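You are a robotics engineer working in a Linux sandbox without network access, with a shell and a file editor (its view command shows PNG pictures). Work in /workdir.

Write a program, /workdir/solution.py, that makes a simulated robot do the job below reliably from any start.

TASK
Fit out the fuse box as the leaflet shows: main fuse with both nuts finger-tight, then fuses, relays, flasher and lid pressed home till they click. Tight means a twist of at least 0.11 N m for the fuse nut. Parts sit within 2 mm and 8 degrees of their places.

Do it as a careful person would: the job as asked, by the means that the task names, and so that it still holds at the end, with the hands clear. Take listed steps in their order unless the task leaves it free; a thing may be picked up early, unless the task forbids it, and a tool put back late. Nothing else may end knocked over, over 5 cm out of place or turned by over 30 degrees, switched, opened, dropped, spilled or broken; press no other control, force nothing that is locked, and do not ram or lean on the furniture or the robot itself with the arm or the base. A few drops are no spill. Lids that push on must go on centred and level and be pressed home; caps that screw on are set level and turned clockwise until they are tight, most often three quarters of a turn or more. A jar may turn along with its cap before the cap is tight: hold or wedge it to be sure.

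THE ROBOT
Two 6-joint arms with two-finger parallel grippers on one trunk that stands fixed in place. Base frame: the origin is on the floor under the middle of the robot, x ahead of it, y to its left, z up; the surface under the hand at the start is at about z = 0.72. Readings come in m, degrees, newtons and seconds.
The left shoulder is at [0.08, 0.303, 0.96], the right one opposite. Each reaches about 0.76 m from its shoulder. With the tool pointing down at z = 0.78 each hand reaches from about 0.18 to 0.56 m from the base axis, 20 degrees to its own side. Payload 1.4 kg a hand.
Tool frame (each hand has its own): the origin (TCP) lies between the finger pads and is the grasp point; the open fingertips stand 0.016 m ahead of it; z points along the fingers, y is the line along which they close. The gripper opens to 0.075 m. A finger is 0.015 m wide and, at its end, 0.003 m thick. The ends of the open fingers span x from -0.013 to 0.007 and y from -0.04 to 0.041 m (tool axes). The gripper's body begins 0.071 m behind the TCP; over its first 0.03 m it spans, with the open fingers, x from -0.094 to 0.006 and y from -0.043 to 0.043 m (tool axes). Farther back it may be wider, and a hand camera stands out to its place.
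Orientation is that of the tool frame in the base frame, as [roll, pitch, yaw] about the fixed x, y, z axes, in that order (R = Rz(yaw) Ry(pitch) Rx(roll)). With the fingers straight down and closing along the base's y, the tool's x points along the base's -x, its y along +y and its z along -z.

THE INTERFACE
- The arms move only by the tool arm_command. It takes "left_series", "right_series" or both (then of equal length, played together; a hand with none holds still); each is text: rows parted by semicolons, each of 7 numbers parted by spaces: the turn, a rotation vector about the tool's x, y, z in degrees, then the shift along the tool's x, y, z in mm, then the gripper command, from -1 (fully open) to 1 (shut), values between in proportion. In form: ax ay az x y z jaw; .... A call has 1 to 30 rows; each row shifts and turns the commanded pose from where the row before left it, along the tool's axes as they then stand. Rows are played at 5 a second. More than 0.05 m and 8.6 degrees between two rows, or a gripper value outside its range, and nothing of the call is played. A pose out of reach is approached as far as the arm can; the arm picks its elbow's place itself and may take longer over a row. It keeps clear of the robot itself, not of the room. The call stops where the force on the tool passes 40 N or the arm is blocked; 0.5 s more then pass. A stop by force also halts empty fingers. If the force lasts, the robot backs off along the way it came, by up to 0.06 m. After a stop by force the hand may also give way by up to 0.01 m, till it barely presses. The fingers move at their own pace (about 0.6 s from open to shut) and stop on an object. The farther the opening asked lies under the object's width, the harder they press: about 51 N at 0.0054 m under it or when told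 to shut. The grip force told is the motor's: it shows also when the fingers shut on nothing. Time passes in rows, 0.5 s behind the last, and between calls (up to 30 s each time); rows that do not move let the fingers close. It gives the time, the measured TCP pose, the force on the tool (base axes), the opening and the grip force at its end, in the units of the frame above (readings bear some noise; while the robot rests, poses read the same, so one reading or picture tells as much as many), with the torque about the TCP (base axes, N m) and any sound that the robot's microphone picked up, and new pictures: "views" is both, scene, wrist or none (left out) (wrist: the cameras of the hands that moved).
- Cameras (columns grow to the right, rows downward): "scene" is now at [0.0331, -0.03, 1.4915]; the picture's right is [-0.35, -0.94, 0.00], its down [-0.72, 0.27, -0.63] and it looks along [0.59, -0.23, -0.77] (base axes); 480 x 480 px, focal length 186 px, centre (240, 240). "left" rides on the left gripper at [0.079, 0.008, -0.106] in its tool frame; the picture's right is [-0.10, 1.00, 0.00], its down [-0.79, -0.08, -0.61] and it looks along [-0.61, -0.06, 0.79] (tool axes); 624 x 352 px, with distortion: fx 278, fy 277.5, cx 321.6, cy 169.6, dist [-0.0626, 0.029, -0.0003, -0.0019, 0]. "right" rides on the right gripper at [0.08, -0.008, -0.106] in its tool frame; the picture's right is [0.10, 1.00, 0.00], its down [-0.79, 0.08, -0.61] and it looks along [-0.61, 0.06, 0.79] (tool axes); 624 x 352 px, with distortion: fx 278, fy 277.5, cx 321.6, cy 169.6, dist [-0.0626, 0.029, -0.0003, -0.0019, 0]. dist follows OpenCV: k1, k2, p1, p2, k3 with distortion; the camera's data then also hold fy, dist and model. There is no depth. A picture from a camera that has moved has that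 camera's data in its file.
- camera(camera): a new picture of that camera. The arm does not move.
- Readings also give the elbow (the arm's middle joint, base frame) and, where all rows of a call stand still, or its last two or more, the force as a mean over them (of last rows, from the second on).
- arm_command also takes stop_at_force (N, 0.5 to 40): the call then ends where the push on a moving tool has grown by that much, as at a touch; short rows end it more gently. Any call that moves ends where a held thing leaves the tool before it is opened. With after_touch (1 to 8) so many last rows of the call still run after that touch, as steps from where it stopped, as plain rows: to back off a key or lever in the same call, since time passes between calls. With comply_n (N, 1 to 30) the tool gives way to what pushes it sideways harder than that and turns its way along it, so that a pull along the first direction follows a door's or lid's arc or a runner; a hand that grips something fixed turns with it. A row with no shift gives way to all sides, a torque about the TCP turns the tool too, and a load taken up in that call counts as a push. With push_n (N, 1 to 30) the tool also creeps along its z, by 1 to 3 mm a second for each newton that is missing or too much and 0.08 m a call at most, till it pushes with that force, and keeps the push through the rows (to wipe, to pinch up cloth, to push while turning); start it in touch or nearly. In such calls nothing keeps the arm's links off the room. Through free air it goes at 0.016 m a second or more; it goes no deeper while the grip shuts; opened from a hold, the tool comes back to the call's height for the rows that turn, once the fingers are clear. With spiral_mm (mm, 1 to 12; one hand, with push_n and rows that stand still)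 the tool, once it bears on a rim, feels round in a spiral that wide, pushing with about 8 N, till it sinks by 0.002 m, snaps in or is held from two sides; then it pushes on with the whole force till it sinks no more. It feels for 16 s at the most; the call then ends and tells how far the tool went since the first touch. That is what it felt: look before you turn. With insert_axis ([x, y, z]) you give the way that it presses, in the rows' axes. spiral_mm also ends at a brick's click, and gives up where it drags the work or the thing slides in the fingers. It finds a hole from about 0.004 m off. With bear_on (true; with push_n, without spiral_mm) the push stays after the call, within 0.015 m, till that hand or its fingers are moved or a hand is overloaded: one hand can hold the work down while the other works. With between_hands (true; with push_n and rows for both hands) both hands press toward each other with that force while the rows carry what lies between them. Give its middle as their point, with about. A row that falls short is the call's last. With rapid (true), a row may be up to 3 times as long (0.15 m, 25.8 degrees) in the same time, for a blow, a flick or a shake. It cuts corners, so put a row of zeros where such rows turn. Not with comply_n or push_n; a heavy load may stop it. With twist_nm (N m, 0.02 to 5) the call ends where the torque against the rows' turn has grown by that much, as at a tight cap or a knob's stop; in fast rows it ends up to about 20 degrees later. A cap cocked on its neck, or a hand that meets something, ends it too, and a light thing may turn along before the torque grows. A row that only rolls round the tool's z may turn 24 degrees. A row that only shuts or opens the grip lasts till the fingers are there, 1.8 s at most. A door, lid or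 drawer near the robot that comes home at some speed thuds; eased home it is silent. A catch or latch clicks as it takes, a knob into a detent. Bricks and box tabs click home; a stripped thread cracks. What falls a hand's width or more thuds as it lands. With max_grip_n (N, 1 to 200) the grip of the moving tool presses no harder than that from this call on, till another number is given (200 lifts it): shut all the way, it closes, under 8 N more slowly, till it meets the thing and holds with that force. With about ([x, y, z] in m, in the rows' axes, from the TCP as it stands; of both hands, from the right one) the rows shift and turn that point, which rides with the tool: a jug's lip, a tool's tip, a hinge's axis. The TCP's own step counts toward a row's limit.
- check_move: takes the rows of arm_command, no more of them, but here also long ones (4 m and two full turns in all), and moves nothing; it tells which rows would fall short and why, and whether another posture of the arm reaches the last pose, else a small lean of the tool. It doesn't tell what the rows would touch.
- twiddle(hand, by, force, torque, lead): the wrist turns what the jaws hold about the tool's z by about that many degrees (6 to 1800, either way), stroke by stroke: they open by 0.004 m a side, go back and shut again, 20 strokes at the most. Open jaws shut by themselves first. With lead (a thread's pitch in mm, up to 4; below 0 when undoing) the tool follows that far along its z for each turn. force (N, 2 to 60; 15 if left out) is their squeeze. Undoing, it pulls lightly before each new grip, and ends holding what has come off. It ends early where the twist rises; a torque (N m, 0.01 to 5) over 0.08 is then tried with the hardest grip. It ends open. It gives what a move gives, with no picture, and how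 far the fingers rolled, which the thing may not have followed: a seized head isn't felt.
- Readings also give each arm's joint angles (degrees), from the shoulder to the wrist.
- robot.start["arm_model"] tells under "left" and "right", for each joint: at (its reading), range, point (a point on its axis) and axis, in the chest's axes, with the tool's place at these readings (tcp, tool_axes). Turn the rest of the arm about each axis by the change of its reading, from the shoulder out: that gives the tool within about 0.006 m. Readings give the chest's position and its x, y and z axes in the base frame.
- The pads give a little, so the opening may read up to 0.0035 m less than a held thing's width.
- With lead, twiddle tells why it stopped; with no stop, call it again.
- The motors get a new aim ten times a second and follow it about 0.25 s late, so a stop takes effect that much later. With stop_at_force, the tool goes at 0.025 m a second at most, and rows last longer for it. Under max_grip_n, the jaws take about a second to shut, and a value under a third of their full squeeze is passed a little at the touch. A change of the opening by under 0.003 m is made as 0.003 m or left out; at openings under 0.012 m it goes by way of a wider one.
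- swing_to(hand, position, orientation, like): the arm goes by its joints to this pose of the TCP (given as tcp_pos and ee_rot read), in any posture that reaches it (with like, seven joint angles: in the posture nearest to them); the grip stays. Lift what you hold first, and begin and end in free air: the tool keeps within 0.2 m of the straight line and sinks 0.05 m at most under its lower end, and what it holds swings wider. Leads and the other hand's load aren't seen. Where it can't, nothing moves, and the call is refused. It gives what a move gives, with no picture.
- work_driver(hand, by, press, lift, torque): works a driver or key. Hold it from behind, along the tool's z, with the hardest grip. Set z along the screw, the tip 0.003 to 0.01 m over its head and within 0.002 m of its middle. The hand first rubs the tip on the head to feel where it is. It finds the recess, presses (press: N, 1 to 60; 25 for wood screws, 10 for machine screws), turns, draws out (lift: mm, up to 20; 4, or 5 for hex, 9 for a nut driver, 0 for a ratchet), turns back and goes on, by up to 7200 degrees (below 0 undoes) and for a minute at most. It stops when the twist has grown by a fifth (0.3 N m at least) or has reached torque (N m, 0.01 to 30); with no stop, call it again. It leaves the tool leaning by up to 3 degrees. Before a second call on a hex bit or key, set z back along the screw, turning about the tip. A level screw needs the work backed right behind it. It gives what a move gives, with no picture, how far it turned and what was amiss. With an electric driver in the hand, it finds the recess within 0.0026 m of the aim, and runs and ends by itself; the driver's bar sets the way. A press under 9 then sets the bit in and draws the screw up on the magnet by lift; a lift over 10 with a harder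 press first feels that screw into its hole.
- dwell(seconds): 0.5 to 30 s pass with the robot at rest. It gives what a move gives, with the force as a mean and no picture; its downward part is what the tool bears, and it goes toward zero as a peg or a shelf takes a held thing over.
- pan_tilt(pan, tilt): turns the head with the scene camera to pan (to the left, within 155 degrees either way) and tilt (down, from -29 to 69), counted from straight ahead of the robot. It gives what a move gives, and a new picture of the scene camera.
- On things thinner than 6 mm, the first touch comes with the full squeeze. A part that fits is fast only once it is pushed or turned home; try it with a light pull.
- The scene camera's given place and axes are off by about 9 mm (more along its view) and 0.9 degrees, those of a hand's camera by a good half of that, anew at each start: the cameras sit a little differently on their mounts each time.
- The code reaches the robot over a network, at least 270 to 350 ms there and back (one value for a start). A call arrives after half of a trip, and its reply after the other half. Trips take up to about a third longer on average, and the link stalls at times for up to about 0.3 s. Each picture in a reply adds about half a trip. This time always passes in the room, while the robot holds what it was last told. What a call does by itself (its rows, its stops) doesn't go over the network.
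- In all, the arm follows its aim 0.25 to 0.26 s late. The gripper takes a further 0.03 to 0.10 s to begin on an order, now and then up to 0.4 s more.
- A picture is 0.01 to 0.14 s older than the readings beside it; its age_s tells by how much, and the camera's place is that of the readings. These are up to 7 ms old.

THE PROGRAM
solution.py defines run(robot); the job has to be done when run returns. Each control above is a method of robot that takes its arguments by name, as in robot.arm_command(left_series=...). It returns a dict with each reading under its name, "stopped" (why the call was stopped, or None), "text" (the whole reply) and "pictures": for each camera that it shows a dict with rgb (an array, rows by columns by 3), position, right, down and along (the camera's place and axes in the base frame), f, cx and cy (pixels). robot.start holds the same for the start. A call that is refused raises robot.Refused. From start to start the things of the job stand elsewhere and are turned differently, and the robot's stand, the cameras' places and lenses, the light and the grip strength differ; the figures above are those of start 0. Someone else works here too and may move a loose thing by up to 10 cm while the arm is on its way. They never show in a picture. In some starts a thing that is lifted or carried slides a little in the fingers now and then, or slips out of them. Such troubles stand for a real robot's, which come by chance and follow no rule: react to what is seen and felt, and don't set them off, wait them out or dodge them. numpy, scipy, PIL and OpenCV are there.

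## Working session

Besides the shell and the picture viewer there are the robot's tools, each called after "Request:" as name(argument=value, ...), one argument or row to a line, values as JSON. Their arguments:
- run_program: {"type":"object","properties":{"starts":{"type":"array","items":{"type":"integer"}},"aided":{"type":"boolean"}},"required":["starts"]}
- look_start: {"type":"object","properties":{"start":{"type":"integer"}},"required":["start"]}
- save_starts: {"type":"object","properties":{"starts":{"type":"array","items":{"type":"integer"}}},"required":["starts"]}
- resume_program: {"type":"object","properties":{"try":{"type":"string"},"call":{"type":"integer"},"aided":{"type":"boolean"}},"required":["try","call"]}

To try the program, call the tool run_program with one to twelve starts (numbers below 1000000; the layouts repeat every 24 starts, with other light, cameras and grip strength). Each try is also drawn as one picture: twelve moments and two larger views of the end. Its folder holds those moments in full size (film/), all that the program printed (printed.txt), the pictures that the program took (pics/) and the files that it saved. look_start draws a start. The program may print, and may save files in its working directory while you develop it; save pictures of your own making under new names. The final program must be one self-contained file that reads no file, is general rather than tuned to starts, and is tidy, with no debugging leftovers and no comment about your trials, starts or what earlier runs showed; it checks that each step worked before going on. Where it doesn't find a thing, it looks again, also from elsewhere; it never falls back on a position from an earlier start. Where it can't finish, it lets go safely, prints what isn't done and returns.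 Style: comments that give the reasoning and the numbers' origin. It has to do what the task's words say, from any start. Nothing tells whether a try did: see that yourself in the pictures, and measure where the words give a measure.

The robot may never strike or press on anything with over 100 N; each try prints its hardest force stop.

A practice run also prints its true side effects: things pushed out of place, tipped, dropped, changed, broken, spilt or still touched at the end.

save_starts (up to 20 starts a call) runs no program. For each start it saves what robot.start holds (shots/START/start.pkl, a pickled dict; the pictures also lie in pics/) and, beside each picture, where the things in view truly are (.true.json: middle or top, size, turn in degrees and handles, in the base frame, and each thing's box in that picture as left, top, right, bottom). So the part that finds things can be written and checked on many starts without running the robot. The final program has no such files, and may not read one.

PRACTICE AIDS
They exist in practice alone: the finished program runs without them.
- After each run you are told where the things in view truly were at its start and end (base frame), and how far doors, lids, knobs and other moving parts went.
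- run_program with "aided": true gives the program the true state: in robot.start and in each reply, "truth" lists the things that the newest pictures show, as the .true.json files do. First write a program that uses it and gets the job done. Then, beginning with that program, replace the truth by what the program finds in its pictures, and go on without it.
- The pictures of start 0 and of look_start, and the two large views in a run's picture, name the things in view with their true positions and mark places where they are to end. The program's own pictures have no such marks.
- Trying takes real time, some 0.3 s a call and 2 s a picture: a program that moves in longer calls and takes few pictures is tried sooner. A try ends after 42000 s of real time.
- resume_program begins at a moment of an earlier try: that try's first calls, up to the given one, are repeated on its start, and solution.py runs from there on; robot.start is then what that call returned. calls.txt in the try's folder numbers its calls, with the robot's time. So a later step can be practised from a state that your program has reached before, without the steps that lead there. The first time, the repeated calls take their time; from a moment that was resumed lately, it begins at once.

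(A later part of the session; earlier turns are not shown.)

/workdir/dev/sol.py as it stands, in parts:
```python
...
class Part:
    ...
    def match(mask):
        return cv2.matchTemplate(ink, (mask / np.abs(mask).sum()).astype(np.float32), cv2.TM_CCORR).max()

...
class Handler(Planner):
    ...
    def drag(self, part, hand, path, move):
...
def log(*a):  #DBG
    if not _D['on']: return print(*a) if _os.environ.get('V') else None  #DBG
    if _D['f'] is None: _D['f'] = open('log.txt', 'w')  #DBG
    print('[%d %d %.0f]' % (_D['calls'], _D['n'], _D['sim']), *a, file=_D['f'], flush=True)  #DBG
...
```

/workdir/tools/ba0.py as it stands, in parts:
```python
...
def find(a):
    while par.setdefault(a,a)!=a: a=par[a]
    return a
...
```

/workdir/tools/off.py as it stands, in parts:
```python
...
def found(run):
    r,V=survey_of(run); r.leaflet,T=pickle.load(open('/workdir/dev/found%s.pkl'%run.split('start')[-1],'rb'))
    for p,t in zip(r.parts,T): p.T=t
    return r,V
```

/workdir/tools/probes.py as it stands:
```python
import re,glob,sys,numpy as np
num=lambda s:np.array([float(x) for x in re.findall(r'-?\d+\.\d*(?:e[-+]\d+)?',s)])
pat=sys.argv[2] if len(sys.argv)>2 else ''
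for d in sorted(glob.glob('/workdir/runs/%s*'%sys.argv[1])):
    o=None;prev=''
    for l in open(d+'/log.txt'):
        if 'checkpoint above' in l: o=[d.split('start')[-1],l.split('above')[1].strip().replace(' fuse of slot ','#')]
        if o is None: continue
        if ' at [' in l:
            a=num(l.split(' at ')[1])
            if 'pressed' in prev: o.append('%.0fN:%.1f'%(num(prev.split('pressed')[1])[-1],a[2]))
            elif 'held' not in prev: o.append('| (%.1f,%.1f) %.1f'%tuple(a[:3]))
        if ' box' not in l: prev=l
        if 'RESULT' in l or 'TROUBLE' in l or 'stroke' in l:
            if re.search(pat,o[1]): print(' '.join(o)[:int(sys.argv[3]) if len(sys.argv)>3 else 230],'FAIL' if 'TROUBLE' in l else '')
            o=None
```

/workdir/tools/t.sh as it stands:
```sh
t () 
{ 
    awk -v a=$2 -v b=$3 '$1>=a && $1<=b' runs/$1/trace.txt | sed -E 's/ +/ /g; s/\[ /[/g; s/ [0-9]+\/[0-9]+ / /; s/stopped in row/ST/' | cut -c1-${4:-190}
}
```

Request:
run_program(
  starts=[23,24,25,27,34,36,42,43],
)

```text
start 23: the program ran to its end; ended at 285 s after 148 calls; force stops 0; side effects: none; picture: runs/047_start23/film.png
truly, at the start (base frame, m): main fuse middle [0.301, 0.059, 0.726], turned -132.0 degrees; ten amp fuse middle [0.478, -0.374, 0.739], turned 13.0 degrees; fifteen amp fuse middle [0.396, -0.464, 0.722], turned 49.0 degrees; twenty amp fuse middle [0.677, -0.311, 0.722], turned 1.0 degrees; ten amp fuse middle [0.669, -0.123, 0.722], turned -98.0 degrees; thirty amp fuse middle [0.368, -0.101, 0.722], turned -70.0 degrees; fifteen amp fuse middle [0.276, -0.352, 0.722], turned -159.0 degrees; five amp fuse middle [0.46, -0.199, 0.722], turned 135.0 degrees; twenty amp fuse middle [0.534, -0.159, 0.729], turned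 -144.0 degrees; horn relay middle [0.29, -0.131, 0.734], turned -68.0 degrees; fan relay middle [0.585, -0.166, 0.734], turned -179.0 degrees; pump relay middle [0.595, -0.054, 0.734], turned 87.0 degrees; flasher unit middle [0.356, -0.293, 0.734], turned -135.0 degrees; cartridge fuse middle [0.421, -0.359, 0.726], turned 124.0 degrees; cartridge fuse middle [0.716, -0.182, 0.726], turned -158.0 degrees; fuse nut middle [0.554, 0.089, 0.725], turned -52.0 degrees
truly, at the end (base frame, m): main fuse middle [0.301, 0.059, 0.726], turned -132.0 degrees; ten amp fuse middle [0.324, -0.018, 0.729], turned 125.0 degrees; fifteen amp fuse middle [0.396, -0.464, 0.722], turned 49.0 degrees; ten amp fuse middle [0.705, -0.123, 0.722], turned 66.0 degrees; thirty amp fuse middle [0.368, -0.101, 0.722], turned -70.0 degrees; fifteen amp fuse middle [0.276, -0.352, 0.722], turned -159.0 degrees; five amp fuse middle [0.455, -0.199, 0.722], turned -73.0 degrees; horn relay middle [0.29, -0.131, 0.734], turned -68.0 degrees; fan relay middle [0.676, -0.112, 0.734], turned 74.0 degrees; pump relay middle [0.515, 0.084, 0.736], turned 179.0 degrees; flasher unit middle [0.356, -0.293, 0.734], turned -135.0 degrees; cartridge fuse middle [0.421, -0.359, 0.726], turned 124.0 degrees; cartridge fuse middle [0.716, -0.182, 0.726], turned -158.0 degrees; fuse nut middle [0.525, 0.103, 0.725], turned -6.0 degrees; fuse nut middle [0.298, 0.256, 0.725], turned -174.0 degrees; fuse box lid middle [0.522, 0.247, 0.749], turned 97.0 degrees

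start 24: the program ran to its end; ended at 1432 s after 700 calls; force stops 0; side effects: fb flasher on the floor; picture: runs/047_start24/film.png
truly, at the start (base frame, m): main fuse middle [0.423, 0.042, 0.726], turned 75.0 degrees; ten amp fuse middle [0.687, -0.377, 0.722], turned -41.0 degrees; fifteen amp fuse middle [0.418, -0.273, 0.722], turned -97.0 degrees; twenty amp fuse middle [0.669, -0.528, 0.722], turned -92.0 degrees; ten amp fuse middle [0.311, -0.423, 0.722], turned 39.0 degrees; thirty amp fuse middle [0.712, -0.108, 0.722], turned -74.0 degrees; fifteen amp fuse middle [0.568, -0.592, 0.722], turned 131.0 degrees; five amp fuse middle [0.674, -0.088, 0.722], turned 121.0 degrees; twenty amp fuse middle [0.314, -0.214, 0.722], turned -153.0 degrees; horn relay middle [0.728, -0.453, 0.734], turned 116.0 degrees; fan relay middle [0.699, -0.28, 0.734], turned -164.0 degrees; pump relay middle [0.415, -0.172, 0.734], turned -63.0 degrees; flasher unit middle [0.475, -0.566, 0.734], turned -99.0 degrees; cartridge fuse middle [0.368, -0.269, 0.726], turned 63.0 degrees; cartridge fuse middle [0.677, -0.597, 0.726], turned 82.0 degrees; fuse nut middle [0.445, -0.114, 0.725], turned -123.0 degrees
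truly, at the end (base frame, m): main fuse middle [0.423, 0.042, 0.726], turned 75.0 degrees; fifteen amp fuse middle [0.418, -0.273, 0.722], turned -97.0 degrees; twenty amp fuse middle [0.669, -0.528, 0.722], turned -92.0 degrees; thirty amp fuse middle [0.712, -0.108, 0.722], turned -74.0 degrees; fifteen amp fuse middle [0.568, -0.592, 0.722], turned 131.0 degrees; five amp fuse middle [0.674, -0.088, 0.722], turned 121.0 degrees; twenty amp fuse middle [0.314, -0.214, 0.722], turned -153.0 degrees; horn relay middle [0.728, -0.453, 0.734], turned 116.0 degrees; fan relay middle [0.699, -0.28, 0.734], turned -164.0 degrees; pump relay middle [0.59, -0.217, 0.755], turned -100.0 degrees; flasher unit middle [0.189, -0.158, 0.014], turned -95.0 degrees; cartridge fuse middle [0.368, -0.269, 0.726], turned 63.0 degrees; cartridge fuse middle [0.677, -0.597, 0.726], turned 82.0 degrees; fuse nut middle [0.445, -0.114, 0.725], turned -123.0 degrees; fuse nut middle [0.503, -0.306, 0.725], turned -139.0 degrees; fuse box lid middle [0.673, 0.062, 0.749], turned -178.0 degrees
time

start 25: the program ran to its end; ended at 1154 s after 565 calls; force stops 0; side effects: none; picture: runs/047_start25/film.png
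truly, at the start (base frame, m): main fuse middle [0.47, 0.251, 0.726], turned -153.0 degrees; ten amp fuse middle [0.619, -0.101, 0.722], turned 93.0 degrees; fifteen amp fuse middle [0.381, -0.269, 0.722], turned 156.0 degrees; ten amp fuse middle [0.333, 0.048, 0.722], turned -12.0 degrees; thirty amp fuse middle [0.694, -0.231, 0.722], turned 144.0 degrees; fifteen amp fuse middle [0.747, -0.249, 0.722], turned -111.0 degrees; five amp fuse middle [0.58, -0.317, 0.722], turned -49.0 degrees; twenty amp fuse middle [0.364, 0.1, 0.722], turned 54.0 degrees; horn relay middle [0.62, -0.177, 0.734], turned -87.0 degrees; fan relay middle [0.266, -0.015, 0.734], turned -11.0 degrees; pump relay middle [0.594, 0.151, 0.734], turned 130.0 degrees; flasher unit middle [0.373, -0.047, 0.734], turned -52.0 degrees; cartridge fuse middle [0.375, -0.155, 0.726], turned 41.0 degrees; cartridge fuse middle [0.472, -0.346, 0.726], turned 12.0 degrees; fuse nut middle [0.592, 0.038, 0.725], turned -134.0 degrees; fuse nut middle [0.367, 0.197, 0.725], turned 120.0 degrees
truly, at the end (base frame, m): main fuse middle [0.47, 0.251, 0.726], turned -153.0 degrees; ten amp fuse middle [0.619, -0.101, 0.722], turned 93.0 degrees; fifteen amp fuse middle [0.381, -0.269, 0.722], turned 156.0 degrees; ten amp fuse middle [0.333, 0.048, 0.722], turned -12.0 degrees; thirty amp fuse middle [0.694, -0.231, 0.722], turned 144.0 degrees; fifteen amp fuse middle [0.747, -0.249, 0.722], turned -111.0 degrees; five amp fuse middle [0.438, 0.036, 0.751], turned -87.0 degrees; twenty amp fuse middle [0.364, 0.1, 0.722], turned 54.0 degrees; horn relay middle [0.519, 0.161, 0.755], turned -87.0 degrees; fan relay middle [0.266, -0.015, 0.734], turned -11.0 degrees; pump relay middle [0.585,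 0.08, 0.734], turned 129.0 degrees; flasher unit middle [0.373, -0.047, 0.734], turned -52.0 degrees; cartridge fuse middle [0.476, 0.163, 0.747], turned -86.0 degrees; fuse nut middle [0.592, 0.038, 0.725], turned -134.0 degrees; fuse nut middle [0.367, 0.197, 0.725], turned 120.0 degrees; fuse box lid middle [0.527, 0.454, 0.749], turned 1.0 degrees

start 27: the program ran to its end; ended at 1148 s after 526 calls; force stops 0; side effects: none; picture: runs/047_start27/film.png
truly, at the start (base frame, m): main fuse middle [0.268, 0.255, 0.726], turned -102.0 degrees; ten amp fuse middle [0.617, -0.233, 0.722], turned -136.0 degrees; twenty amp fuse middle [0.619, -0.176, 0.722], turned -163.0 degrees; ten amp fuse middle [0.451, -0.165, 0.726], turned 90.0 degrees; thirty amp fuse middle [0.36, -0.146, 0.722], turned -64.0 degrees; fifteen amp fuse middle [0.297, -0.241, 0.722], turned -12.0 degrees; five amp fuse middle [0.623, -0.122, 0.722], turned -152.0 degrees; twenty amp fuse middle [0.281, -0.309, 0.722], turned -39.0 degrees; horn relay middle [0.353, -0.421, 0.734], turned -37.0 degrees; fan relay middle [0.613, 0.019, 0.734], turned 42.0 degrees; pump relay middle [0.609, -0.049, 0.734], turned 36.0 degrees; flasher unit middle [0.304, -0.076, 0.734], turned -170.0 degrees; cartridge fuse middle [0.5, -0.442, 0.726], turned 111.0 degrees; cartridge fuse middle [0.651, -0.425, 0.726], turned -102.0 degrees; fuse nut middle [0.347, 0.01, 0.725], turned -167.0 degrees; fuse nut middle [0.257, -0.081, 0.725], turned -115.0 degrees
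truly, at the end (base frame, m): main fuse middle [0.475, -0.094, 0.757], turned 86.0 degrees; ten amp fuse middle [0.617, -0.233, 0.722], turned -136.0 degrees; twenty amp fuse middle [0.619, -0.176, 0.722], turned -163.0 degrees; thirty amp fuse middle [0.36, -0.146, 0.722], turned -64.0 degrees; fifteen amp fuse middle [0.297, -0.241, 0.722], turned -12.0 degrees; twenty amp fuse middle [0.281, -0.309, 0.722], turned -39.0 degrees; horn relay middle [0.353, -0.421, 0.734], turned -37.0 degrees; fan relay middle [0.613, 0.019, 0.734], turned 42.0 degrees; pump relay middle [0.609, -0.049, 0.734], turned 36.0 degrees; flasher unit middle [0.392, -0.043, 0.734], turned 42.0 degrees; cartridge fuse middle [0.5, -0.442, 0.726], turned 111.0 degrees; cartridge fuse middle [0.651, -0.425, 0.726], turned -102.0 degrees; fuse nut middle [0.478, -0.069, 0.765], turned -113.0 degrees; fuse nut middle [0.32, -0.001, 0.727], turned -119.0 degrees; fuse box lid middle [0.527, 0.196, 0.749], turned 75.0 degrees; fuse block middle [0.47, -0.306, 0.728], turned -94.0 degrees

start 34: the program ran to its end; ended at 1006 s after 508 calls; force stops 0; side effects: none; picture: runs/047_start34/film.png
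truly, at the start (base frame, m): main fuse middle [0.421, 0.164, 0.726], turned 2.0 degrees; ten amp fuse middle [0.281, -0.294, 0.722], turned -150.0 degrees; fifteen amp fuse middle [0.376, 0.018, 0.722], turned -173.0 degrees; twenty amp fuse middle [0.379, -0.297, 0.722], turned 146.0 degrees; thirty amp fuse middle [0.494, -0.154, 0.722], turned 67.0 degrees; fifteen amp fuse middle [0.526, -0.134, 0.73], turned 159.0 degrees; five amp fuse middle [0.403, -0.111, 0.722], turned 71.0 degrees; twenty amp fuse middle [0.292, -0.023, 0.722], turned -80.0 degrees; horn relay middle [0.695, -0.232, 0.734], turned -118.0 degrees; fan relay middle [0.57, -0.453, 0.734], turned -119.0 degrees; pump relay middle [0.353, -0.169, 0.734], turned 3.0 degrees; flasher unit middle [0.322, -0.213, 0.734], turned 148.0 degrees; cartridge fuse middle [0.253, -0.359, 0.726], turned 123.0 degrees; cartridge fuse middle [0.611, -0.026, 0.726], turned 17.0 degrees; fuse nut middle [0.585, 0.208, 0.725], turned 173.0 degrees; fuse nut middle [0.608, 0.024, 0.725], turned 49.0 degrees
truly, at the end (base frame, m): main fuse middle [0.421, 0.164, 0.726], turned 2.0 degrees; ten amp fuse middle [0.281, -0.294, 0.722], turned -150.0 degrees; fifteen amp fuse middle [0.376, 0.018, 0.722], turned -173.0 degrees; twenty amp fuse middle [0.379, -0.297, 0.722], turned 146.0 degrees; thirty amp fuse middle [0.494, -0.154, 0.722], turned 67.0 degrees; fifteen amp fuse middle [0.526, -0.134, 0.73], turned 159.0 degrees; five amp fuse middle [0.403, -0.111, 0.722], turned 71.0 degrees; twenty amp fuse middle [0.292, -0.023, 0.722], turned -80.0 degrees; horn relay middle [0.695, -0.232, 0.734], turned -118.0 degrees; fan relay middle [0.285, -0.064, 0.734], turned -25.0 degrees; pump relay middle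 [0.353, -0.169, 0.734], turned 3.0 degrees; flasher unit middle [0.533, -0.093, 0.756], turned -95.0 degrees; cartridge fuse middle [0.253, -0.359, 0.726], turned 123.0 degrees; cartridge fuse middle [0.501, 0.017, 0.747], turned 84.0 degrees; fuse nut middle [0.585, 0.208, 0.725], turned 173.0 degrees; fuse nut middle [0.608, 0.024, 0.725], turned 49.0 degrees

start 36: the program ran to its end; ended at 439 s after 234 calls; force stops 0; side effects: none; picture: runs/047_start36/film.png
truly, at the start (base frame, m): main fuse middle [0.539, 0.206, 0.726], turned 22.0 degrees; ten amp fuse middle [0.317, -0.158, 0.722], turned 65.0 degrees; fifteen amp fuse middle [0.675, -0.315, 0.722], turned -158.0 degrees; twenty amp fuse middle [0.48, 0.077, 0.722], turned 140.0 degrees; ten amp fuse middle [0.479, 0.032, 0.722], turned 174.0 degrees; thirty amp fuse middle [0.404, 0.074, 0.722], turned -160.0 degrees; fifteen amp fuse middle [0.69, -0.41, 0.722], turned -9.0 degrees; five amp fuse middle [0.344, -0.219, 0.722], turned 79.0 degrees; twenty amp fuse middle [0.392, -0.404, 0.722], turned 65.0 degrees; horn relay middle [0.42, -0.037, 0.734], turned 60.0 degrees; fan relay middle [0.763, -0.31, 0.734], turned -35.0 degrees; pump relay middle [0.736, 0.055, 0.734], turned 80.0 degrees; flasher unit middle [0.34, -0.289, 0.734], turned -89.0 degrees; cartridge fuse middle [0.398, -0.288, 0.726], turned 83.0 degrees; cartridge fuse middle [0.752, -0.226, 0.726], turned -178.0 degrees; fuse nut middle [0.459, -0.073, 0.725], turned -160.0 degrees
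truly, at the end (base frame, m): main fuse middle [0.55, 0.178, 0.726], turned 11.0 degrees; ten amp fuse middle [0.317, -0.158, 0.722], turned 65.0 degrees; fifteen amp fuse middle [0.675, -0.315, 0.722], turned -158.0 degrees; twenty amp fuse middle [0.48, 0.077, 0.722], turned 140.0 degrees; ten amp fuse middle [0.479, 0.032, 0.722], turned 174.0 degrees; thirty amp fuse middle [0.404, 0.074, 0.722], turned -160.0 degrees; five amp fuse middle [0.344, -0.219, 0.722], turned 79.0 degrees; twenty amp fuse middle [0.392, -0.404, 0.722], turned 65.0 degrees; horn relay middle [0.42, -0.037, 0.734], turned 60.0 degrees; fan relay middle [0.763, -0.31, 0.734], turned -35.0 degrees; pump relay middle [0.736, 0.055, 0.734], turned 80.0 degrees; flasher unit middle [0.34, -0.289, 0.734], turned -89.0 degrees; cartridge fuse middle [0.398, -0.288, 0.726], turned 83.0 degrees; cartridge fuse middle [0.752, -0.226, 0.726], turned -178.0 degrees; fuse nut middle [0.579, 0.315, 0.725], turned -162.0 degrees; fuse box lid middle [0.597, -0.036, 0.772], turned -105.0 degrees

start 42: the program ran to its end; ended at 93 s after 121 calls; force stops 0; side effects: none; picture: runs/047_start42/film.png
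truly, at the start (base frame, m): main fuse middle [0.247, 0.086, 0.726], turned 18.0 degrees; ten amp fuse middle [0.69, 0.167, 0.722], turned 16.0 degrees; fifteen amp fuse middle [0.655, 0.092, 0.722], turned 23.0 degrees; twenty amp fuse middle [0.729, 0.094, 0.722], turned -153.0 degrees; ten amp fuse middle [0.72, -0.011, 0.722], turned -135.0 degrees; thirty amp fuse middle [0.505, 0.116, 0.727], turned -50.0 degrees; fifteen amp fuse middle [0.507, 0.097, 0.722], turned 60.0 degrees; five amp fuse middle [0.339, -0.009, 0.722], turned 12.0 degrees; twenty amp fuse middle [0.364, -0.083, 0.722], turned -170.0 degrees; horn relay middle [0.613, 0.202, 0.734], turned -125.0 degrees; fan relay middle [0.277, 0.04, 0.734], turned -108.0 degrees; pump relay middle [0.509, 0.248, 0.734], turned 11.0 degrees; flasher unit middle [0.353, 0.078, 0.734], turned -55.0 degrees; cartridge fuse middle [0.441, -0.114, 0.726], turned -134.0 degrees; cartridge fuse middle [0.692, 0.018, 0.726], turned 86.0 degrees; fuse nut middle [0.373, 0.038, 0.725], turned 146.0 degrees
truly, at the end (base frame, m): main fuse middle [0.247, 0.086, 0.726], turned 18.0 degrees; ten amp fuse middle [0.69, 0.167, 0.722], turned 16.0 degrees; fifteen amp fuse middle [0.655, 0.092, 0.722], turned 23.0 degrees; twenty amp fuse middle [0.729, 0.094, 0.722], turned -153.0 degrees; ten amp fuse middle [0.72, -0.011, 0.722], turned -135.0 degrees; thirty amp fuse middle [0.505, 0.116, 0.727], turned -50.0 degrees; fifteen amp fuse middle [0.507, 0.097, 0.722], turned 60.0 degrees; five amp fuse middle [0.339, -0.009, 0.722], turned 12.0 degrees; twenty amp fuse middle [0.364, -0.083, 0.722], turned -170.0 degrees; horn relay middle [0.613, 0.202, 0.734], turned -125.0 degrees; fan relay middle [0.277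, 0.04, 0.734], turned -108.0 degrees; pump relay middle [0.509, 0.248, 0.734], turned 11.0 degrees; flasher unit middle [0.353, 0.078, 0.734], turned -55.0 degrees; cartridge fuse middle [0.441, -0.114, 0.726], turned -134.0 degrees; cartridge fuse middle [0.692, 0.018, 0.726], turned 86.0 degrees; fuse nut middle [0.373, 0.038, 0.725], turned 146.0 degrees

start 43: the program ran to its end; ended at 1447 s after 679 calls; force stops 0; side effects: none; picture: runs/047_start43/film.png
truly, at the start (base frame, m): main fuse middle [0.439, 0.184, 0.726], turned -123.0 degrees; ten amp fuse middle [0.355, -0.168, 0.722], turned 13.0 degrees; fifteen amp fuse middle [0.645, -0.278, 0.722], turned -122.0 degrees; twenty amp fuse middle [0.47, -0.179, 0.73], turned -10.0 degrees; ten amp fuse middle [0.375, -0.099, 0.722], turned -147.0 degrees; thirty amp fuse middle [0.408, -0.182, 0.722], turned 172.0 degrees; fifteen amp fuse middle [0.427, -0.134, 0.722], turned -130.0 degrees; five amp fuse middle [0.3, -0.295, 0.722], turned 164.0 degrees; twenty amp fuse middle [0.643, -0.188, 0.722], turned 89.0 degrees; horn relay middle [0.652, -0.402, 0.734], turned 152.0 degrees; fan relay middle [0.4, -0.015, 0.734], turned 173.0 degrees; pump relay middle [0.374, -0.383, 0.734], turned 45.0 degrees; flasher unit middle [0.272, -0.126, 0.734], turned 119.0 degrees; cartridge fuse middle [0.506, -0.476, 0.726], turned 95.0 degrees; cartridge fuse middle [0.656, -0.137, 0.726], turned 35.0 degrees; fuse nut middle [0.678, -0.001, 0.725], turned -171.0 degrees
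truly, at the end (base frame, m): main fuse middle [0.521, -0.116, 0.757], turned -99.0 degrees; ten amp fuse middle [0.355, -0.168, 0.722], turned 13.0 degrees; twenty amp fuse middle [0.47, -0.179, 0.73], turned -10.0 degrees; ten amp fuse middle [0.375, -0.099, 0.722], turned -147.0 degrees; thirty amp fuse middle [0.408, -0.182, 0.722], turned 172.0 degrees; fifteen amp fuse middle [0.427, -0.134, 0.722], turned -130.0 degrees; horn relay middle [0.652, -0.402, 0.734], turned 152.0 degrees; fan relay middle [0.4, -0.015, 0.734], turned 173.0 degrees; pump relay middle [0.374, -0.383, 0.734], turned 45.0 degrees; flasher unit middle [0.272, -0.125, 0.734], turned 125.0 degrees; fuse nut middle [0.678, -0.001, 0.725], turned -171.0 degrees; fuse box lid middle [0.494, 0.34, 0.749], turned 137.0 degrees; fuse block middle [0.492, -0.327, 0.728], turned -100.0 degrees
time
```

```bash
cd /workdir
tools/story 047 'TROUBLE|RESULT|DRAG|PICK|DROP|LAY|FOUND|pry|block' 92 | cut -d' ' -f1,2,4- | cut -c1-84 | paste - - | column -t -s$'\t'; grep MAP runs/047_start42/log.txt | cut -c1-170
```

```text
[6 0 16] MAP -40 0 0 126 guard -69 plate -41 left hand would fall short: row 1 (row 1: the arm would meet the robot's body; short by 0.004 m and 0.0 degrees; no clear pos
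[8 0 21] MAP -35 0 0 133 guard -75 plate -47 left hand would fall short: row 1 (row 1: the arm would meet the robot's body; short by 0.003 m and 0.0 degrees; no clear pos
[10 0 26] MAP -30 0 0 138 guard -80 plate -54 left hand would fall short: row 1 (row 1: the arm would meet the robot's body; short by 0.004 m and 0.0 degrees; no clear po
[12 0 33] MAP -40 30 0 145 guard -38 plate -10 left hand would fall short: row 1 (row 1: the arm would meet the robot's body; short by 0.004 m and 0.0 degrees; no clear p
[14 0 39] MAP -40 -30 0 137 guard -50 plate -22 left hand would fall short: row 1 (row 1: the arm would meet the robot's body; short by 0.006 m and 0.0 degrees; no clear 
[16 0 47] MAP -40 60 0 151 guard -17 plate 11 left hand would fall short: row 1 (row 1: the arm would meet the robot's body; short by 0.005 m and 0.0 degrees; no clear po
[18 0 53] MAP -40 90 0 155 guard -22 plate 8 left hand would fall short: row 1 (row 1: the arm would meet the robot's body; short by 0.004 m and 0.0 degrees; no clear pos
[20 0 60] MAP -30 60 0 164 guard -20 plate 9 left hand would fall short: row 1 (row 1: the arm would meet the robot's body; short by 0.004 m and 0.0 degrees; no clear pos
[22 0 66] MAP -30 90 0 168 guard -24 plate 5 left hand would fall short: row 1 (row 1: the arm would meet the robot's body; short by 0.004 m and 0.0 degrees; no clear pos
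[24 0 71] MAP -20 90 0 180 guard -23 plate 4 left hand would fall short: row 1 (row 1: the arm would meet the robot's body; short by 0.004 m and 0.0 degrees; no clear pos
[26 0 77] MAP -10 90 0 196 guard -25 plate 3 left hand would fall short: row 1 (row 1: the arm would meet the robot's body; short by 0.004 m and 0.0 degrees; no clear pos
[28 0 83] MAP 0 90 0 211 guard -26 plate 2 left hand would fall short: row 1 (row 1: the arm would meet the robot's body; short by 0.004 m and 0.0 degrees; no clear postu
[30 0 90] MAP 0 0 0 268 guard -25 plate 3 left hand would fall short: row 1 (row 1: the arm would meet the robot's body; short by 0.004 m and 0.0 degrees; no clear posturbash: column: command not found
```

```bash
cd /workdir && cat > tools/st <<'E'
#!/usr/bin/env python3
# compact story: st RUNPREFIX [fromcall tocall]
import re,glob,sys
lo,hi=(int(sys.argv[2]),int(sys.argv[3])) if len(sys.argv)>3 else (0,1e9)
sh=lambda s:re.sub(r'(\d+) A fuse of slot (\d)',r'b\2',s).replace(' A cartridge','c').replace(' relay','').replace('main fuse','main').replace('left nut','nutL').replace('right nut','nutR').replace('the ','')
N=lambda s:[float(x) for x in re.findall(r'-?\d+\.?\d*(?:e[-+]\d+)?',s)]
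ax=lambda v:'-'*(v[max(range(3),key=lambda i:abs(v[i]))]<0)+'XYZ'[max(range(3),key=lambda i:abs(v[i]))]
for d in sorted(glob.glob('/workdir/runs/%s*'%sys.argv[1])):
    o=[];last=None
    for l in open(d+'/log.txt'):
        m=re.match(r'\[(\d+) (\d+) (\d+)\] (\w+) ?(.*)',l)
        if not m or not lo<=int(m[1])<=hi: continue
        c,v,t,k,r=m.groups(); r=sh(r); n=N(r[r.find('['):]) if '[' in r else []
        if k=='PICK': s='%s%s/%s%.0f'%(r.split()[1][0],ax(n[:3]),ax(n[3:6])[-1],n[6])+('t%.0f'%n[7] if n[7] else '')
        elif k=='LAY': s='lay'+ax(n[3:])
        elif k=='DRAG': s='drag(%s %.0f)'%(r.split()[0],(n[0]**2+n[1]**2)**.5)
        elif k=='FOUND':
            if last is None or last.startswith('survey'): s='survey'+(last or '')[6:]+('' if n else ' NO '+r); o=o[:-1]
            else: s='found(%s %s)'%(r.split()[1],ax(n[3:])) if n else 'NOTFOUND'
        elif k=='TROUBLE': s='[%s v%s !%s]'%(c,v,r[:60].strip())
        elif k=='RESULT': s='%s@%s;'%(r.upper(),c)
        elif k=='DROP': s='DROP'
        else: continue
        if k=='TROUBLE' and last and last.split('!')[-1]==s.split('!')[-1]: o[-1]+='+'*(len(o[-1])<90); continue
        o.append(s); last=s
    print('==',d.split('_')[-1],'t=%s:'%t,' '.join(o)[:1800])
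E
chmod +x tools/st; tools/st 047; grep -E "pry|block" runs/047_start23/log.txt | cut -c1-170
```

```text
== start23 t=274: rZ/Y0 layZ [28 v4 !right arm was stopped: stopped in row 16 (right hand): held] found(0.69 Z) rZ/Y0 [136 v65 !b4 did not click] layZ
== start24 t=1287: r-Y/X0 lay-Y l-Y/X0 DROP [44 v4 !pump slipped from fingers] found(0.78 -Y) l-Y/X0 PUMP@136; rY/X0 layY lY/X0 DROP [175 v34 !b1 slipped from fingers] found(0.97 Y) lY/X0 layY lY/X0 B1@285; rX/Y15 layX lX/Y0 DROP [336 v65 !flasher slipped from fingers]
== start25 t=1154: r-Y/Z30 lay-Y r-Y/X0 DROP [47 v4 !horn slipped from fingers] found(0.44 -Y) r-Y/X-30 HORN@295; rX/Y0 DROP [316 v88 !30c slipped from fingers] found(0.53 Z) lZ/X10 30C@394; rY/X15 layY rY/X0 DROP [441 v117 !b7 slipped from fingers] found(0.66 Y) rY/X-30 [469 v124 !b7 or block is not where it was] found(0.44 Y) rY/X-30 B7@562;
== start27 t=1136: lZ/X0 layZ rZ/X0 DROP [42 v4 !main slipped from fingers] found(0.60 X) lX/Z40 layY found(0.79 Z) rZ/X0 MAIN@134; rZ/Y0 DROP [151 v32 !nutL slipped from fingers] found(0.85 Z) rZ/X0 NUTL@229; rZ/X0 DROP [250 v67 !nutR slipped from fingers] found(0.64 Y) rY/X50 layZ found(0.60 Y) lY/Z40 layX found(0.59 Y) rY/X40 layZ found(0.62 Y) rY/Z30 layX found(0.54 Y) lY/Z40 layX found(0.67 Y) lY/Z40 [462 v102 !nutR or block is not where it was] found(0.50 Y) lY/Z40 layX found(0.68 Y) lY/Z40 [519 v113 !nutR or block is not where it was]
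== start34 t=992: rX/Y0 [5 v1 !flasher or block is not where it was] found(0.73 X) rX/Y0 layX lX/Y0 DROP [76 v10 !flasher slipped from fingers] found(0.90 X) lX/X-30 FLASHER@172; lX/Y50 layX rX/Y0 DROP [213 v43 !40c slipped from fingers] found(0.97 X) rX/Z-40 [273 v50 !fingers missed 40c] found(0.96 X) lX/Z-40 layX rX/Y-15 40C@403; r-Y/Z30 lay-Y r-Y/X0 DROP [449 v84 !fan slipped from fingers] found(0.80 -Y) l-Y/X0 [474 v90 !fan lies otherwise than it seemed] found(0.81 -Y) l-Y/X0 [500 v96 !fan lies otherwise than it seemed]
== start36 t=427: lZ/X50 layZ lZ/Y48 DROP [41 v4 !lid slipped from fingers] found(0.51 Z) lZ/Y48 LID@196; [196 v66 !no grip can fit b5] found(0.92 Y) [212 v70 !no grip can fit b5] found(0.91 Y) [228 v74 !no grip can fit b5]
== start42 t=90: 
== start43 t=1430: lZ/X0 layZ rZ/X10 DROP [41 v4 !main slipped from fingers] found(0.77 Z) rZ/X10 [74 v10 !fingers missed main] found(0.84 Z) rZ/X10 MAIN@122; rZ/Y50t-12 layZ found(0.89 Z) rZ/X0 DROP [180 v32 !nutR slipped from fingers] found(0.62 Y) rY/X0 layY lY/Z40 layX found(0.64 Y) lY/X40 layZ found(0.91 Z) rZ/Y0 NUTR@470; rX/Y0 layX lX/Y0 DROP [523 v116 !30c slipped from fingers]
[7 2 15] block [-7.82 -0.07 -0.01  0.14 -0.04  0.07]
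[21 4 43] pry [ 2.74 -1.06  1.75  0.34 -8.3   0.67] [ 2.97 -0.92  7.68] [0.16 0.37 0.02] 
[22 4 45] pry [  5.35  -1.14   1.59   0.19 -16.16   0.42] [ 3.38 -0.82  6.81] [0.21 0.36 0.02] 
[23 4 48] pry [  7.52  -1.24   1.99   0.1  -23.96   0.25] [ 3.64 -0.85  6.35] [ 0.2   0.36 -0.04] 
```

```bash
cd /workdir && tools/l 047_start23 8 60 'checkpoint|box \[|settled|cand' 130; python3 tools/probes.py 047_start23; tools/l 047_start34 449 475 'checkpoint|box \[|settled' 130;  tools/l 047_start34 0 5 'checkpoint|box \[|settled' 130; tools/l 047_start43 55 74 'checkpoint|box \[|cand|faces' 130; cat tools/sv | head -12; tools/sv 7 047_start23:3:14 047_start34:1:1 047_start34:90:96 047_start43:9:10
```

```text
[11 3 24] locate 10 A#4 0.74 shown 1.00 True [2.46 -0.01 0.1 ] [-0.12 0.02 3.9 ]
[14 4 28] locate 10 A#4 0.74 shown 1.00 True [-0.04 0.07 -0.01] [-0.07 -0.02 1.17]
[19 4 38] shut right 0.0043 0.0051
[21 4 43] pry [2.74 -1.06 1.75 0.34 -8.3 0.67] [2.97 -0.92 7.68] [0.16 0.37 0.02] 
[22 4 45] pry [5.35 -1.14 1.59 0.19 -16.16 0.42] [3.38 -0.82 6.81] [0.21 0.36 0.02] 
[23 4 48] pry [7.52 -1.24 1.99 0.1 -23.96 0.25] [3.64 -0.85 6.35] [0.2 0.36 -0.04] 
[25 4 52] LAY 10 A#4 [0.32 -0.02 0.73] [-0 -0 1]
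[28 4 60] TROUBLE the right arm was stopped: stopped in row 16 (right hand): the held thing left the tool; the commanded pose is n
[47 9 89] faces blade [0.45 2.59 0.5 2.88 0.52 2.55]
[47 9 89] faces blade [0.37 2.51 0.49 2.83 0.52 2.55]
[50 10 94] faces blade [0.69 2.49 0.52 2.54 0.44 2.42]
[50 10 94] faces blade [0.64 2.72 0.51 2.62 0.45 2.16]
[50 10 94] FOUND 10 A#4 0.69 [0.52 -0.36 0.75] [0.15 0.13 0.98]
[50 10 94] PICK 10 A#4 right [0 0 1] [0 1 0] 0 0 0.0070 0.0211
[54 11 103] locate 10 A#4 0.71 shown 1.00 True [0.73 0.48 0 ] [-0.02 0.13 1.51]
[57 12 108] locate 10 A#4 0.76 shown 1.00 True [-0.46 0.27 -0.05] [-0.07 0.02 0.62]
23 10 A#4 | (70.4,-6.0) 73.4 | (-5.4,-2.6) -3.3 1N:-3.4 8N:-3.5 17N:-3.5 23N:-3.6 28N:-3.6 FAIL
[449 84 876] TROUBLE the fan relay slipped from the fingers 
[463 87 901] faces relay [0.83 3.79 0.53 2.39 0.61 2.86]
[463 87 901] faces relay [0.15 1.88 0.08 2.45 0.04 2.1 ]
[463 87 901] faces relay [0.11 1.06 -0.02 0.88 0.02 1.36]
[463 87 901] cand blue relay 0.83 [-205.55 -60.59 -14.37] True
[463 87 901] cand blue relay 0.15 [46.36 -102.4 -9.99] False
[469 89 917] faces relay [0.8 3.06 0.52 1.95 0.58 2.09]
[469 89 917] faces relay [0.15 1.88 0.08 2.45 0.04 2.1 ]
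[469 89 917] faces relay [0.13 0.91 0.03 0.96 0.03 1.34]
[469 89 917] cand blue relay 0.80 [-204.56 -60.95 -14.05] True
[469 89 917] cand blue relay 0.15 [46.36 -102.4 -9.99] False
[469 89 917] FOUND fan relay 0.80 [0.29 -0.06 0.73] [-0 -1 -0]
[469 89 917] PICK fan relay left [0 -1 0] [1 0 0] 0 0 0.0210 0.0440
[474 90 932] locate fan relay 0.68 shown 0.99 True [1.44 1.41 -0.13] [-0.67 0.22 -0.16]
[474 90 932] print blue [-0.01 0.2 -0.01 -0.03]
[474 90 932] TROUBLE the fan relay lies otherwise than it seemed 
[0 0 0] restore /workdir/runs/044_start34/cp/0001069.0_found.pkl 0.0
[0 0 0] drift [11.6 -52.54 48.13 8.39 -0.8 112.52]
[0 0 0] drift [-25.53 10.99 -14.88 3.53 1.22 -8.76]
[0 0 0] PICK flasher right [1 0 -0] [-0 1 0] 0 0 0.0210 0.0440
[5 1 13] locate flasher 0.21 shown 1.00 True [1.7 -1.46 -0.03] [0.08 -0 3.98]
[5 1 13] TROUBLE the flasher or the block is not where it was 
[59 8 133] FOUND main fuse 0.77 [0.33 -0.01 0.73] [-0 -0 1]
[59 8 133] PICK main fuse right [0 0 1] [-1 0 0] 10 0 0.0120 0.0340
[63 9 143] locate main fuse 0.78 shown 1.00 True [0.34 1.14 0.01] [-0.11 -0.33 -0.01]
[65 9 147] settled 1 [0.69 -0.35 -1.25] elbow 100
[66 10 148] locate main fuse 0.00 shown 1.00 True [-0.56 -10.06 0.28] [0.31 0.13 15.03]
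[71 10 156] settled 4 [0.15 0.11 0.58] elbow 100
[73 10 160] shut right 0.0 0.0180
[74 10 162] TROUBLE the fingers missed the main fuse 
#!/usr/bin/env python3
# sv RUN cols first_view last_view  : shots (crops) by view number, read from their order in the log
import sys,glob,cv2,re;sys.path.insert(0,'/workdir/tools');from mont import mont
ims=[]
for spec in sys.argv[2:]:
    r,a,b=spec.split(':'); run=sorted(glob.glob('/workdir/runs/'+r+('' if 'start' in r else '_*')))[-1]
    F=sorted(glob.glob(run+'/s/*.jpg'))
    ims+=[cv2.imread(f) for f in F if '_' in f.split('/')[-1] and int(a)<=int(f.split('_')[-1][:-4])<=int(b)]
mont(ims[:40],int(sys.argv[1]))
```

View /workdir/pics/a.png

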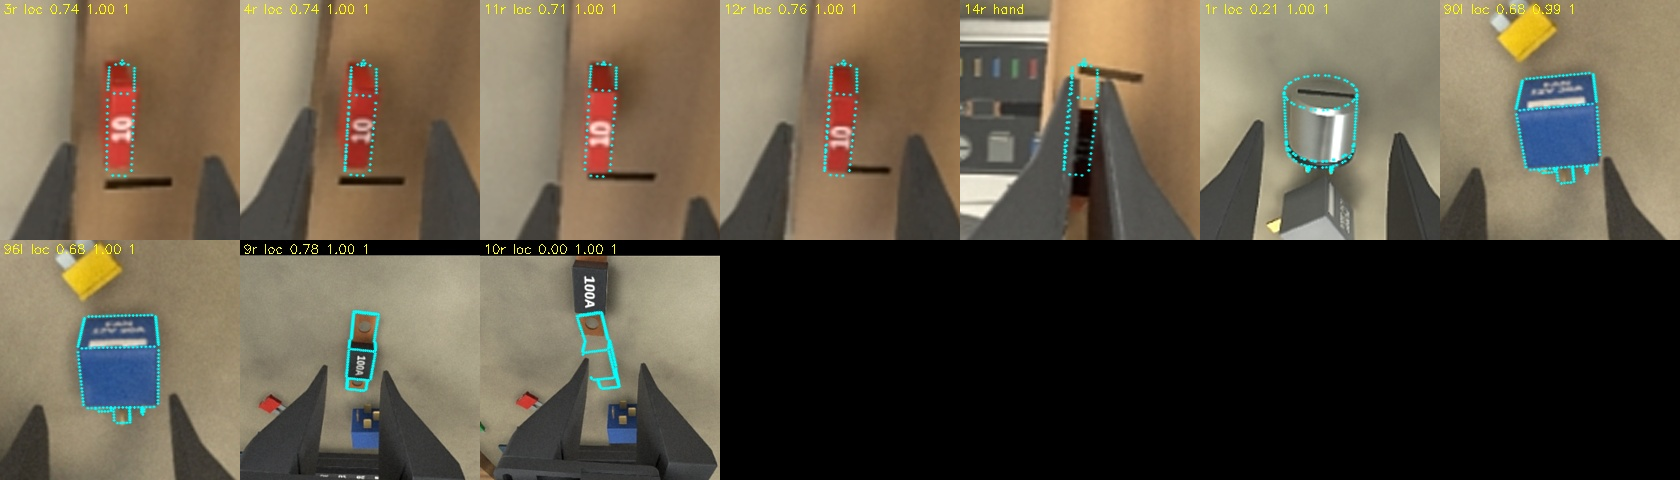

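```bash
cd /workdir && grep -n "def read_print" -B22 -A34 src/s4v_vision.py; source tools/t.sh; t 047_start23 19 28 150
```

```text
197-    steps = np.arange(-40, 41) * 0.5 * MM
198-    face = apply(T, grid(steps, steps, kind.half[2]))
199-    spots = apply(T, grid(*np.outer(kind.half[:2], (-0.6, 0, 0.6)), kind.half[2])).reshape(-1, 3)
200-    best, sharpest = None, 2.0        # some 2 mm a pixel
201-    for view in views:
202-        ray = view.centre - face[40, 40]
203-        slant = unit(ray) @ T[:3, 2]
204-        if (slant > max(0.3, sharpest * np.linalg.norm(ray)) and ray @ view.T[:3, 2] < 0
205-                and view.sample(view.project(spots)[None], view.free).min() > 0.9
206-                and not any(body.hides(apply(inv(S), spots), apply(inv(S), view.centre)).any() for body, S in covers)):
207-            best, sharpest = view, slant / np.linalg.norm(ray)
208-    return None if best is None else np.log(cv2.GaussianBlur(best.sample(best.project(face)).max(-1), (0, 0), 1.0) + 8)
209-
210-
211-def lettering(face):
212-    """How much darker a band across the middle of a face is than the bands 3.5 mm to either side."""
213-    if face is None:
214-        return LETTERING
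215-    bands = [cv2.blur(image, (15, 3))[:, 38:43] for image in (face, face.T.copy())]
216-    return max((np.minimum(band[29:38], band[43:52]) - band[36:45]).max() for band in bands)
217-
218-
219:def read_print(kind, T, views, covers=()):
220-    """Turns a pose to suit the print: a relay's white bar marks its front, the line on the flasher
221-    runs across its pins, and only its lettering tells a cartridge's head from its foot."""
222-    head = head_print(kind, T, views, covers) if kind.name in PRINTED else None
223-    if kind.name == "cartridge":
224-        flipped = T @ turn(x=np.pi)
225-        log('print', kind.colour, '%.3f %.3f' % (lettering(head), lettering(head_print(kind, flipped, views, covers))))  #DBG
226-        return flipped if lettering(head_print(kind, flipped, views, covers)) > lettering(head) else T
227-    if head is None:
228-        return T
229-    x, y, _ = np.moveaxis(grid(*[np.arange(-35, 36) * 0.5] * 2), -1, 0)
230-    ink = cv2.morphologyEx(head, cv2.MORPH_TOPHAT if kind.name == "relay" else cv2.MORPH_BLACKHAT, np.ones((15, 15)))
231-
232-    def match(mask):
233-        return cv2.matchTemplate(ink, (mask / np.abs(mask).sum()).astype(np.float32), cv2.TM_CCORR).max()
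234-
235-    if kind.name == "relay":
236-        bar = (np.abs(y) < 8) * (1.0 * (np.abs(x + 11) < 1.7) - (np.abs(x + 5.5) < 1.7))
237-        log('print', kind.colour, np.array([match(np.rot90(bar, k)) for k in range(4)]))  #DBG
238-        return T @ turn(z=np.pi / 2 * np.argmax([match(np.rot90(bar, k)) for k in range(4)]))
239-    angles = np.arange(-90, 90, 1.5) * DEG
240-    lines = [np.exp(-(x * np.cos(a) + y * np.sin(a)) ** 2 / 1.5) * (x * x + y * y < 81) for a in angles]
241-    log('print flasher', angles[np.argmax([match(line) for line in lines])] / DEG, max([match(line) for line in lines]))  #DBG
242-    return T @ turn(z=angles[np.argmax([match(line) for line in lines])])
19 37.6 send r tip [475.52 -371.66 738.54] q [-17.46 44.6 97.32 29.02 83.88 55.71] F [0.09 -0.48 1.51] M [-0.01 0.23 -0.24] op 0.0043 54.7 
20 40.2 send r tip [473.84 -373.57 736.39] q [-17.59 44.8 97.4 29.01 84.38 55.91] F [2.1 0.39 5.89] M [-0.04 0.24 -0.17] op 0.0043 54.1 
21 42.7 send r tip [474.54 -371.45 736.79] q [-14.3 40.78 103.97 21.9 91.79 59.71] F [2.97 -0.92 7.68] M [0.16 0.37 0.02] op 0.004 53.4 
22 45.3 send r tip [474.27 -371.07 737.4 ] q [-11. 37.82 109.42 15.71 99.44 62.4 ] F [3.38 -0.82 6.81] M [0.21 0.36 0.02] op 0.004 54.1 
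23 47.9 send r tip [474.11 -370.99 737.74] q [-7.51 36.02 113.82 10.23 107.39 64.91] F [3.64 -0.85 6.35] M [0.2 0.36 -0.04] op 0.004 53.7 
24 49.1 send r tip [474.95 -371.42 738.69] q [-7.5 35.91 113.78 10.18 107.51 64.91] F [0.6 0.7 5.2] M [0. 0.38 -0.05] op 0.004 54.0 
25 51.5 send r tip [456.02 -368.77 768.34] q [-6.97 30.27 113.67 19.28 108.59 64.97] F [1.4 -0.1 -2.8] M [-0.23 0.22 -0.01] op 0.004 54.0 
26 55.7 send r tip [424.88 -146.81 784.55] q [18.39 32.08 105.78 28.76 88.39 41.74] F [-2.1 0.7 0.5] M [-0.01 -0.04 -0.06] op 0.0 38.7 ST 16 (right ha
27 56.7 rebase r tip [424.98 -146.6 785.2 ] q [18.38 31.99 105.78 28.78 88.3 41.69] F [0.1 0.1 0.3] M [-0.04 0.03 -0.01] op 0.0 39.0 
28 59.7 send r tip [450.02 -231.96 784.62] q [8. 29.73 109.24 26.12 95.98 51.51] F [0. -0.1 -0.6] M [0.01 0. -0.03] op 0.0 39.3 
```

```bash
cd /workdir && tools/vv 047_start23 3 1 5 14 30 50 62; python3 - <<'E'
import cv2
a=cv2.imread('/workdir/pics/a.png'); cv2.imwrite('/workdir/pics/a.png',cv2.resize(a,None,fx=.8,fy=.8,interpolation=cv2.INTER_AREA))
E
grep -n "BLOCK" src/s3_box.py
```

```text
27:BLOCK = brick((-84, -104, -28), (84, 104, -12), None)
28:BLOCK_PLACE = shift(0.01, -0.255)
```

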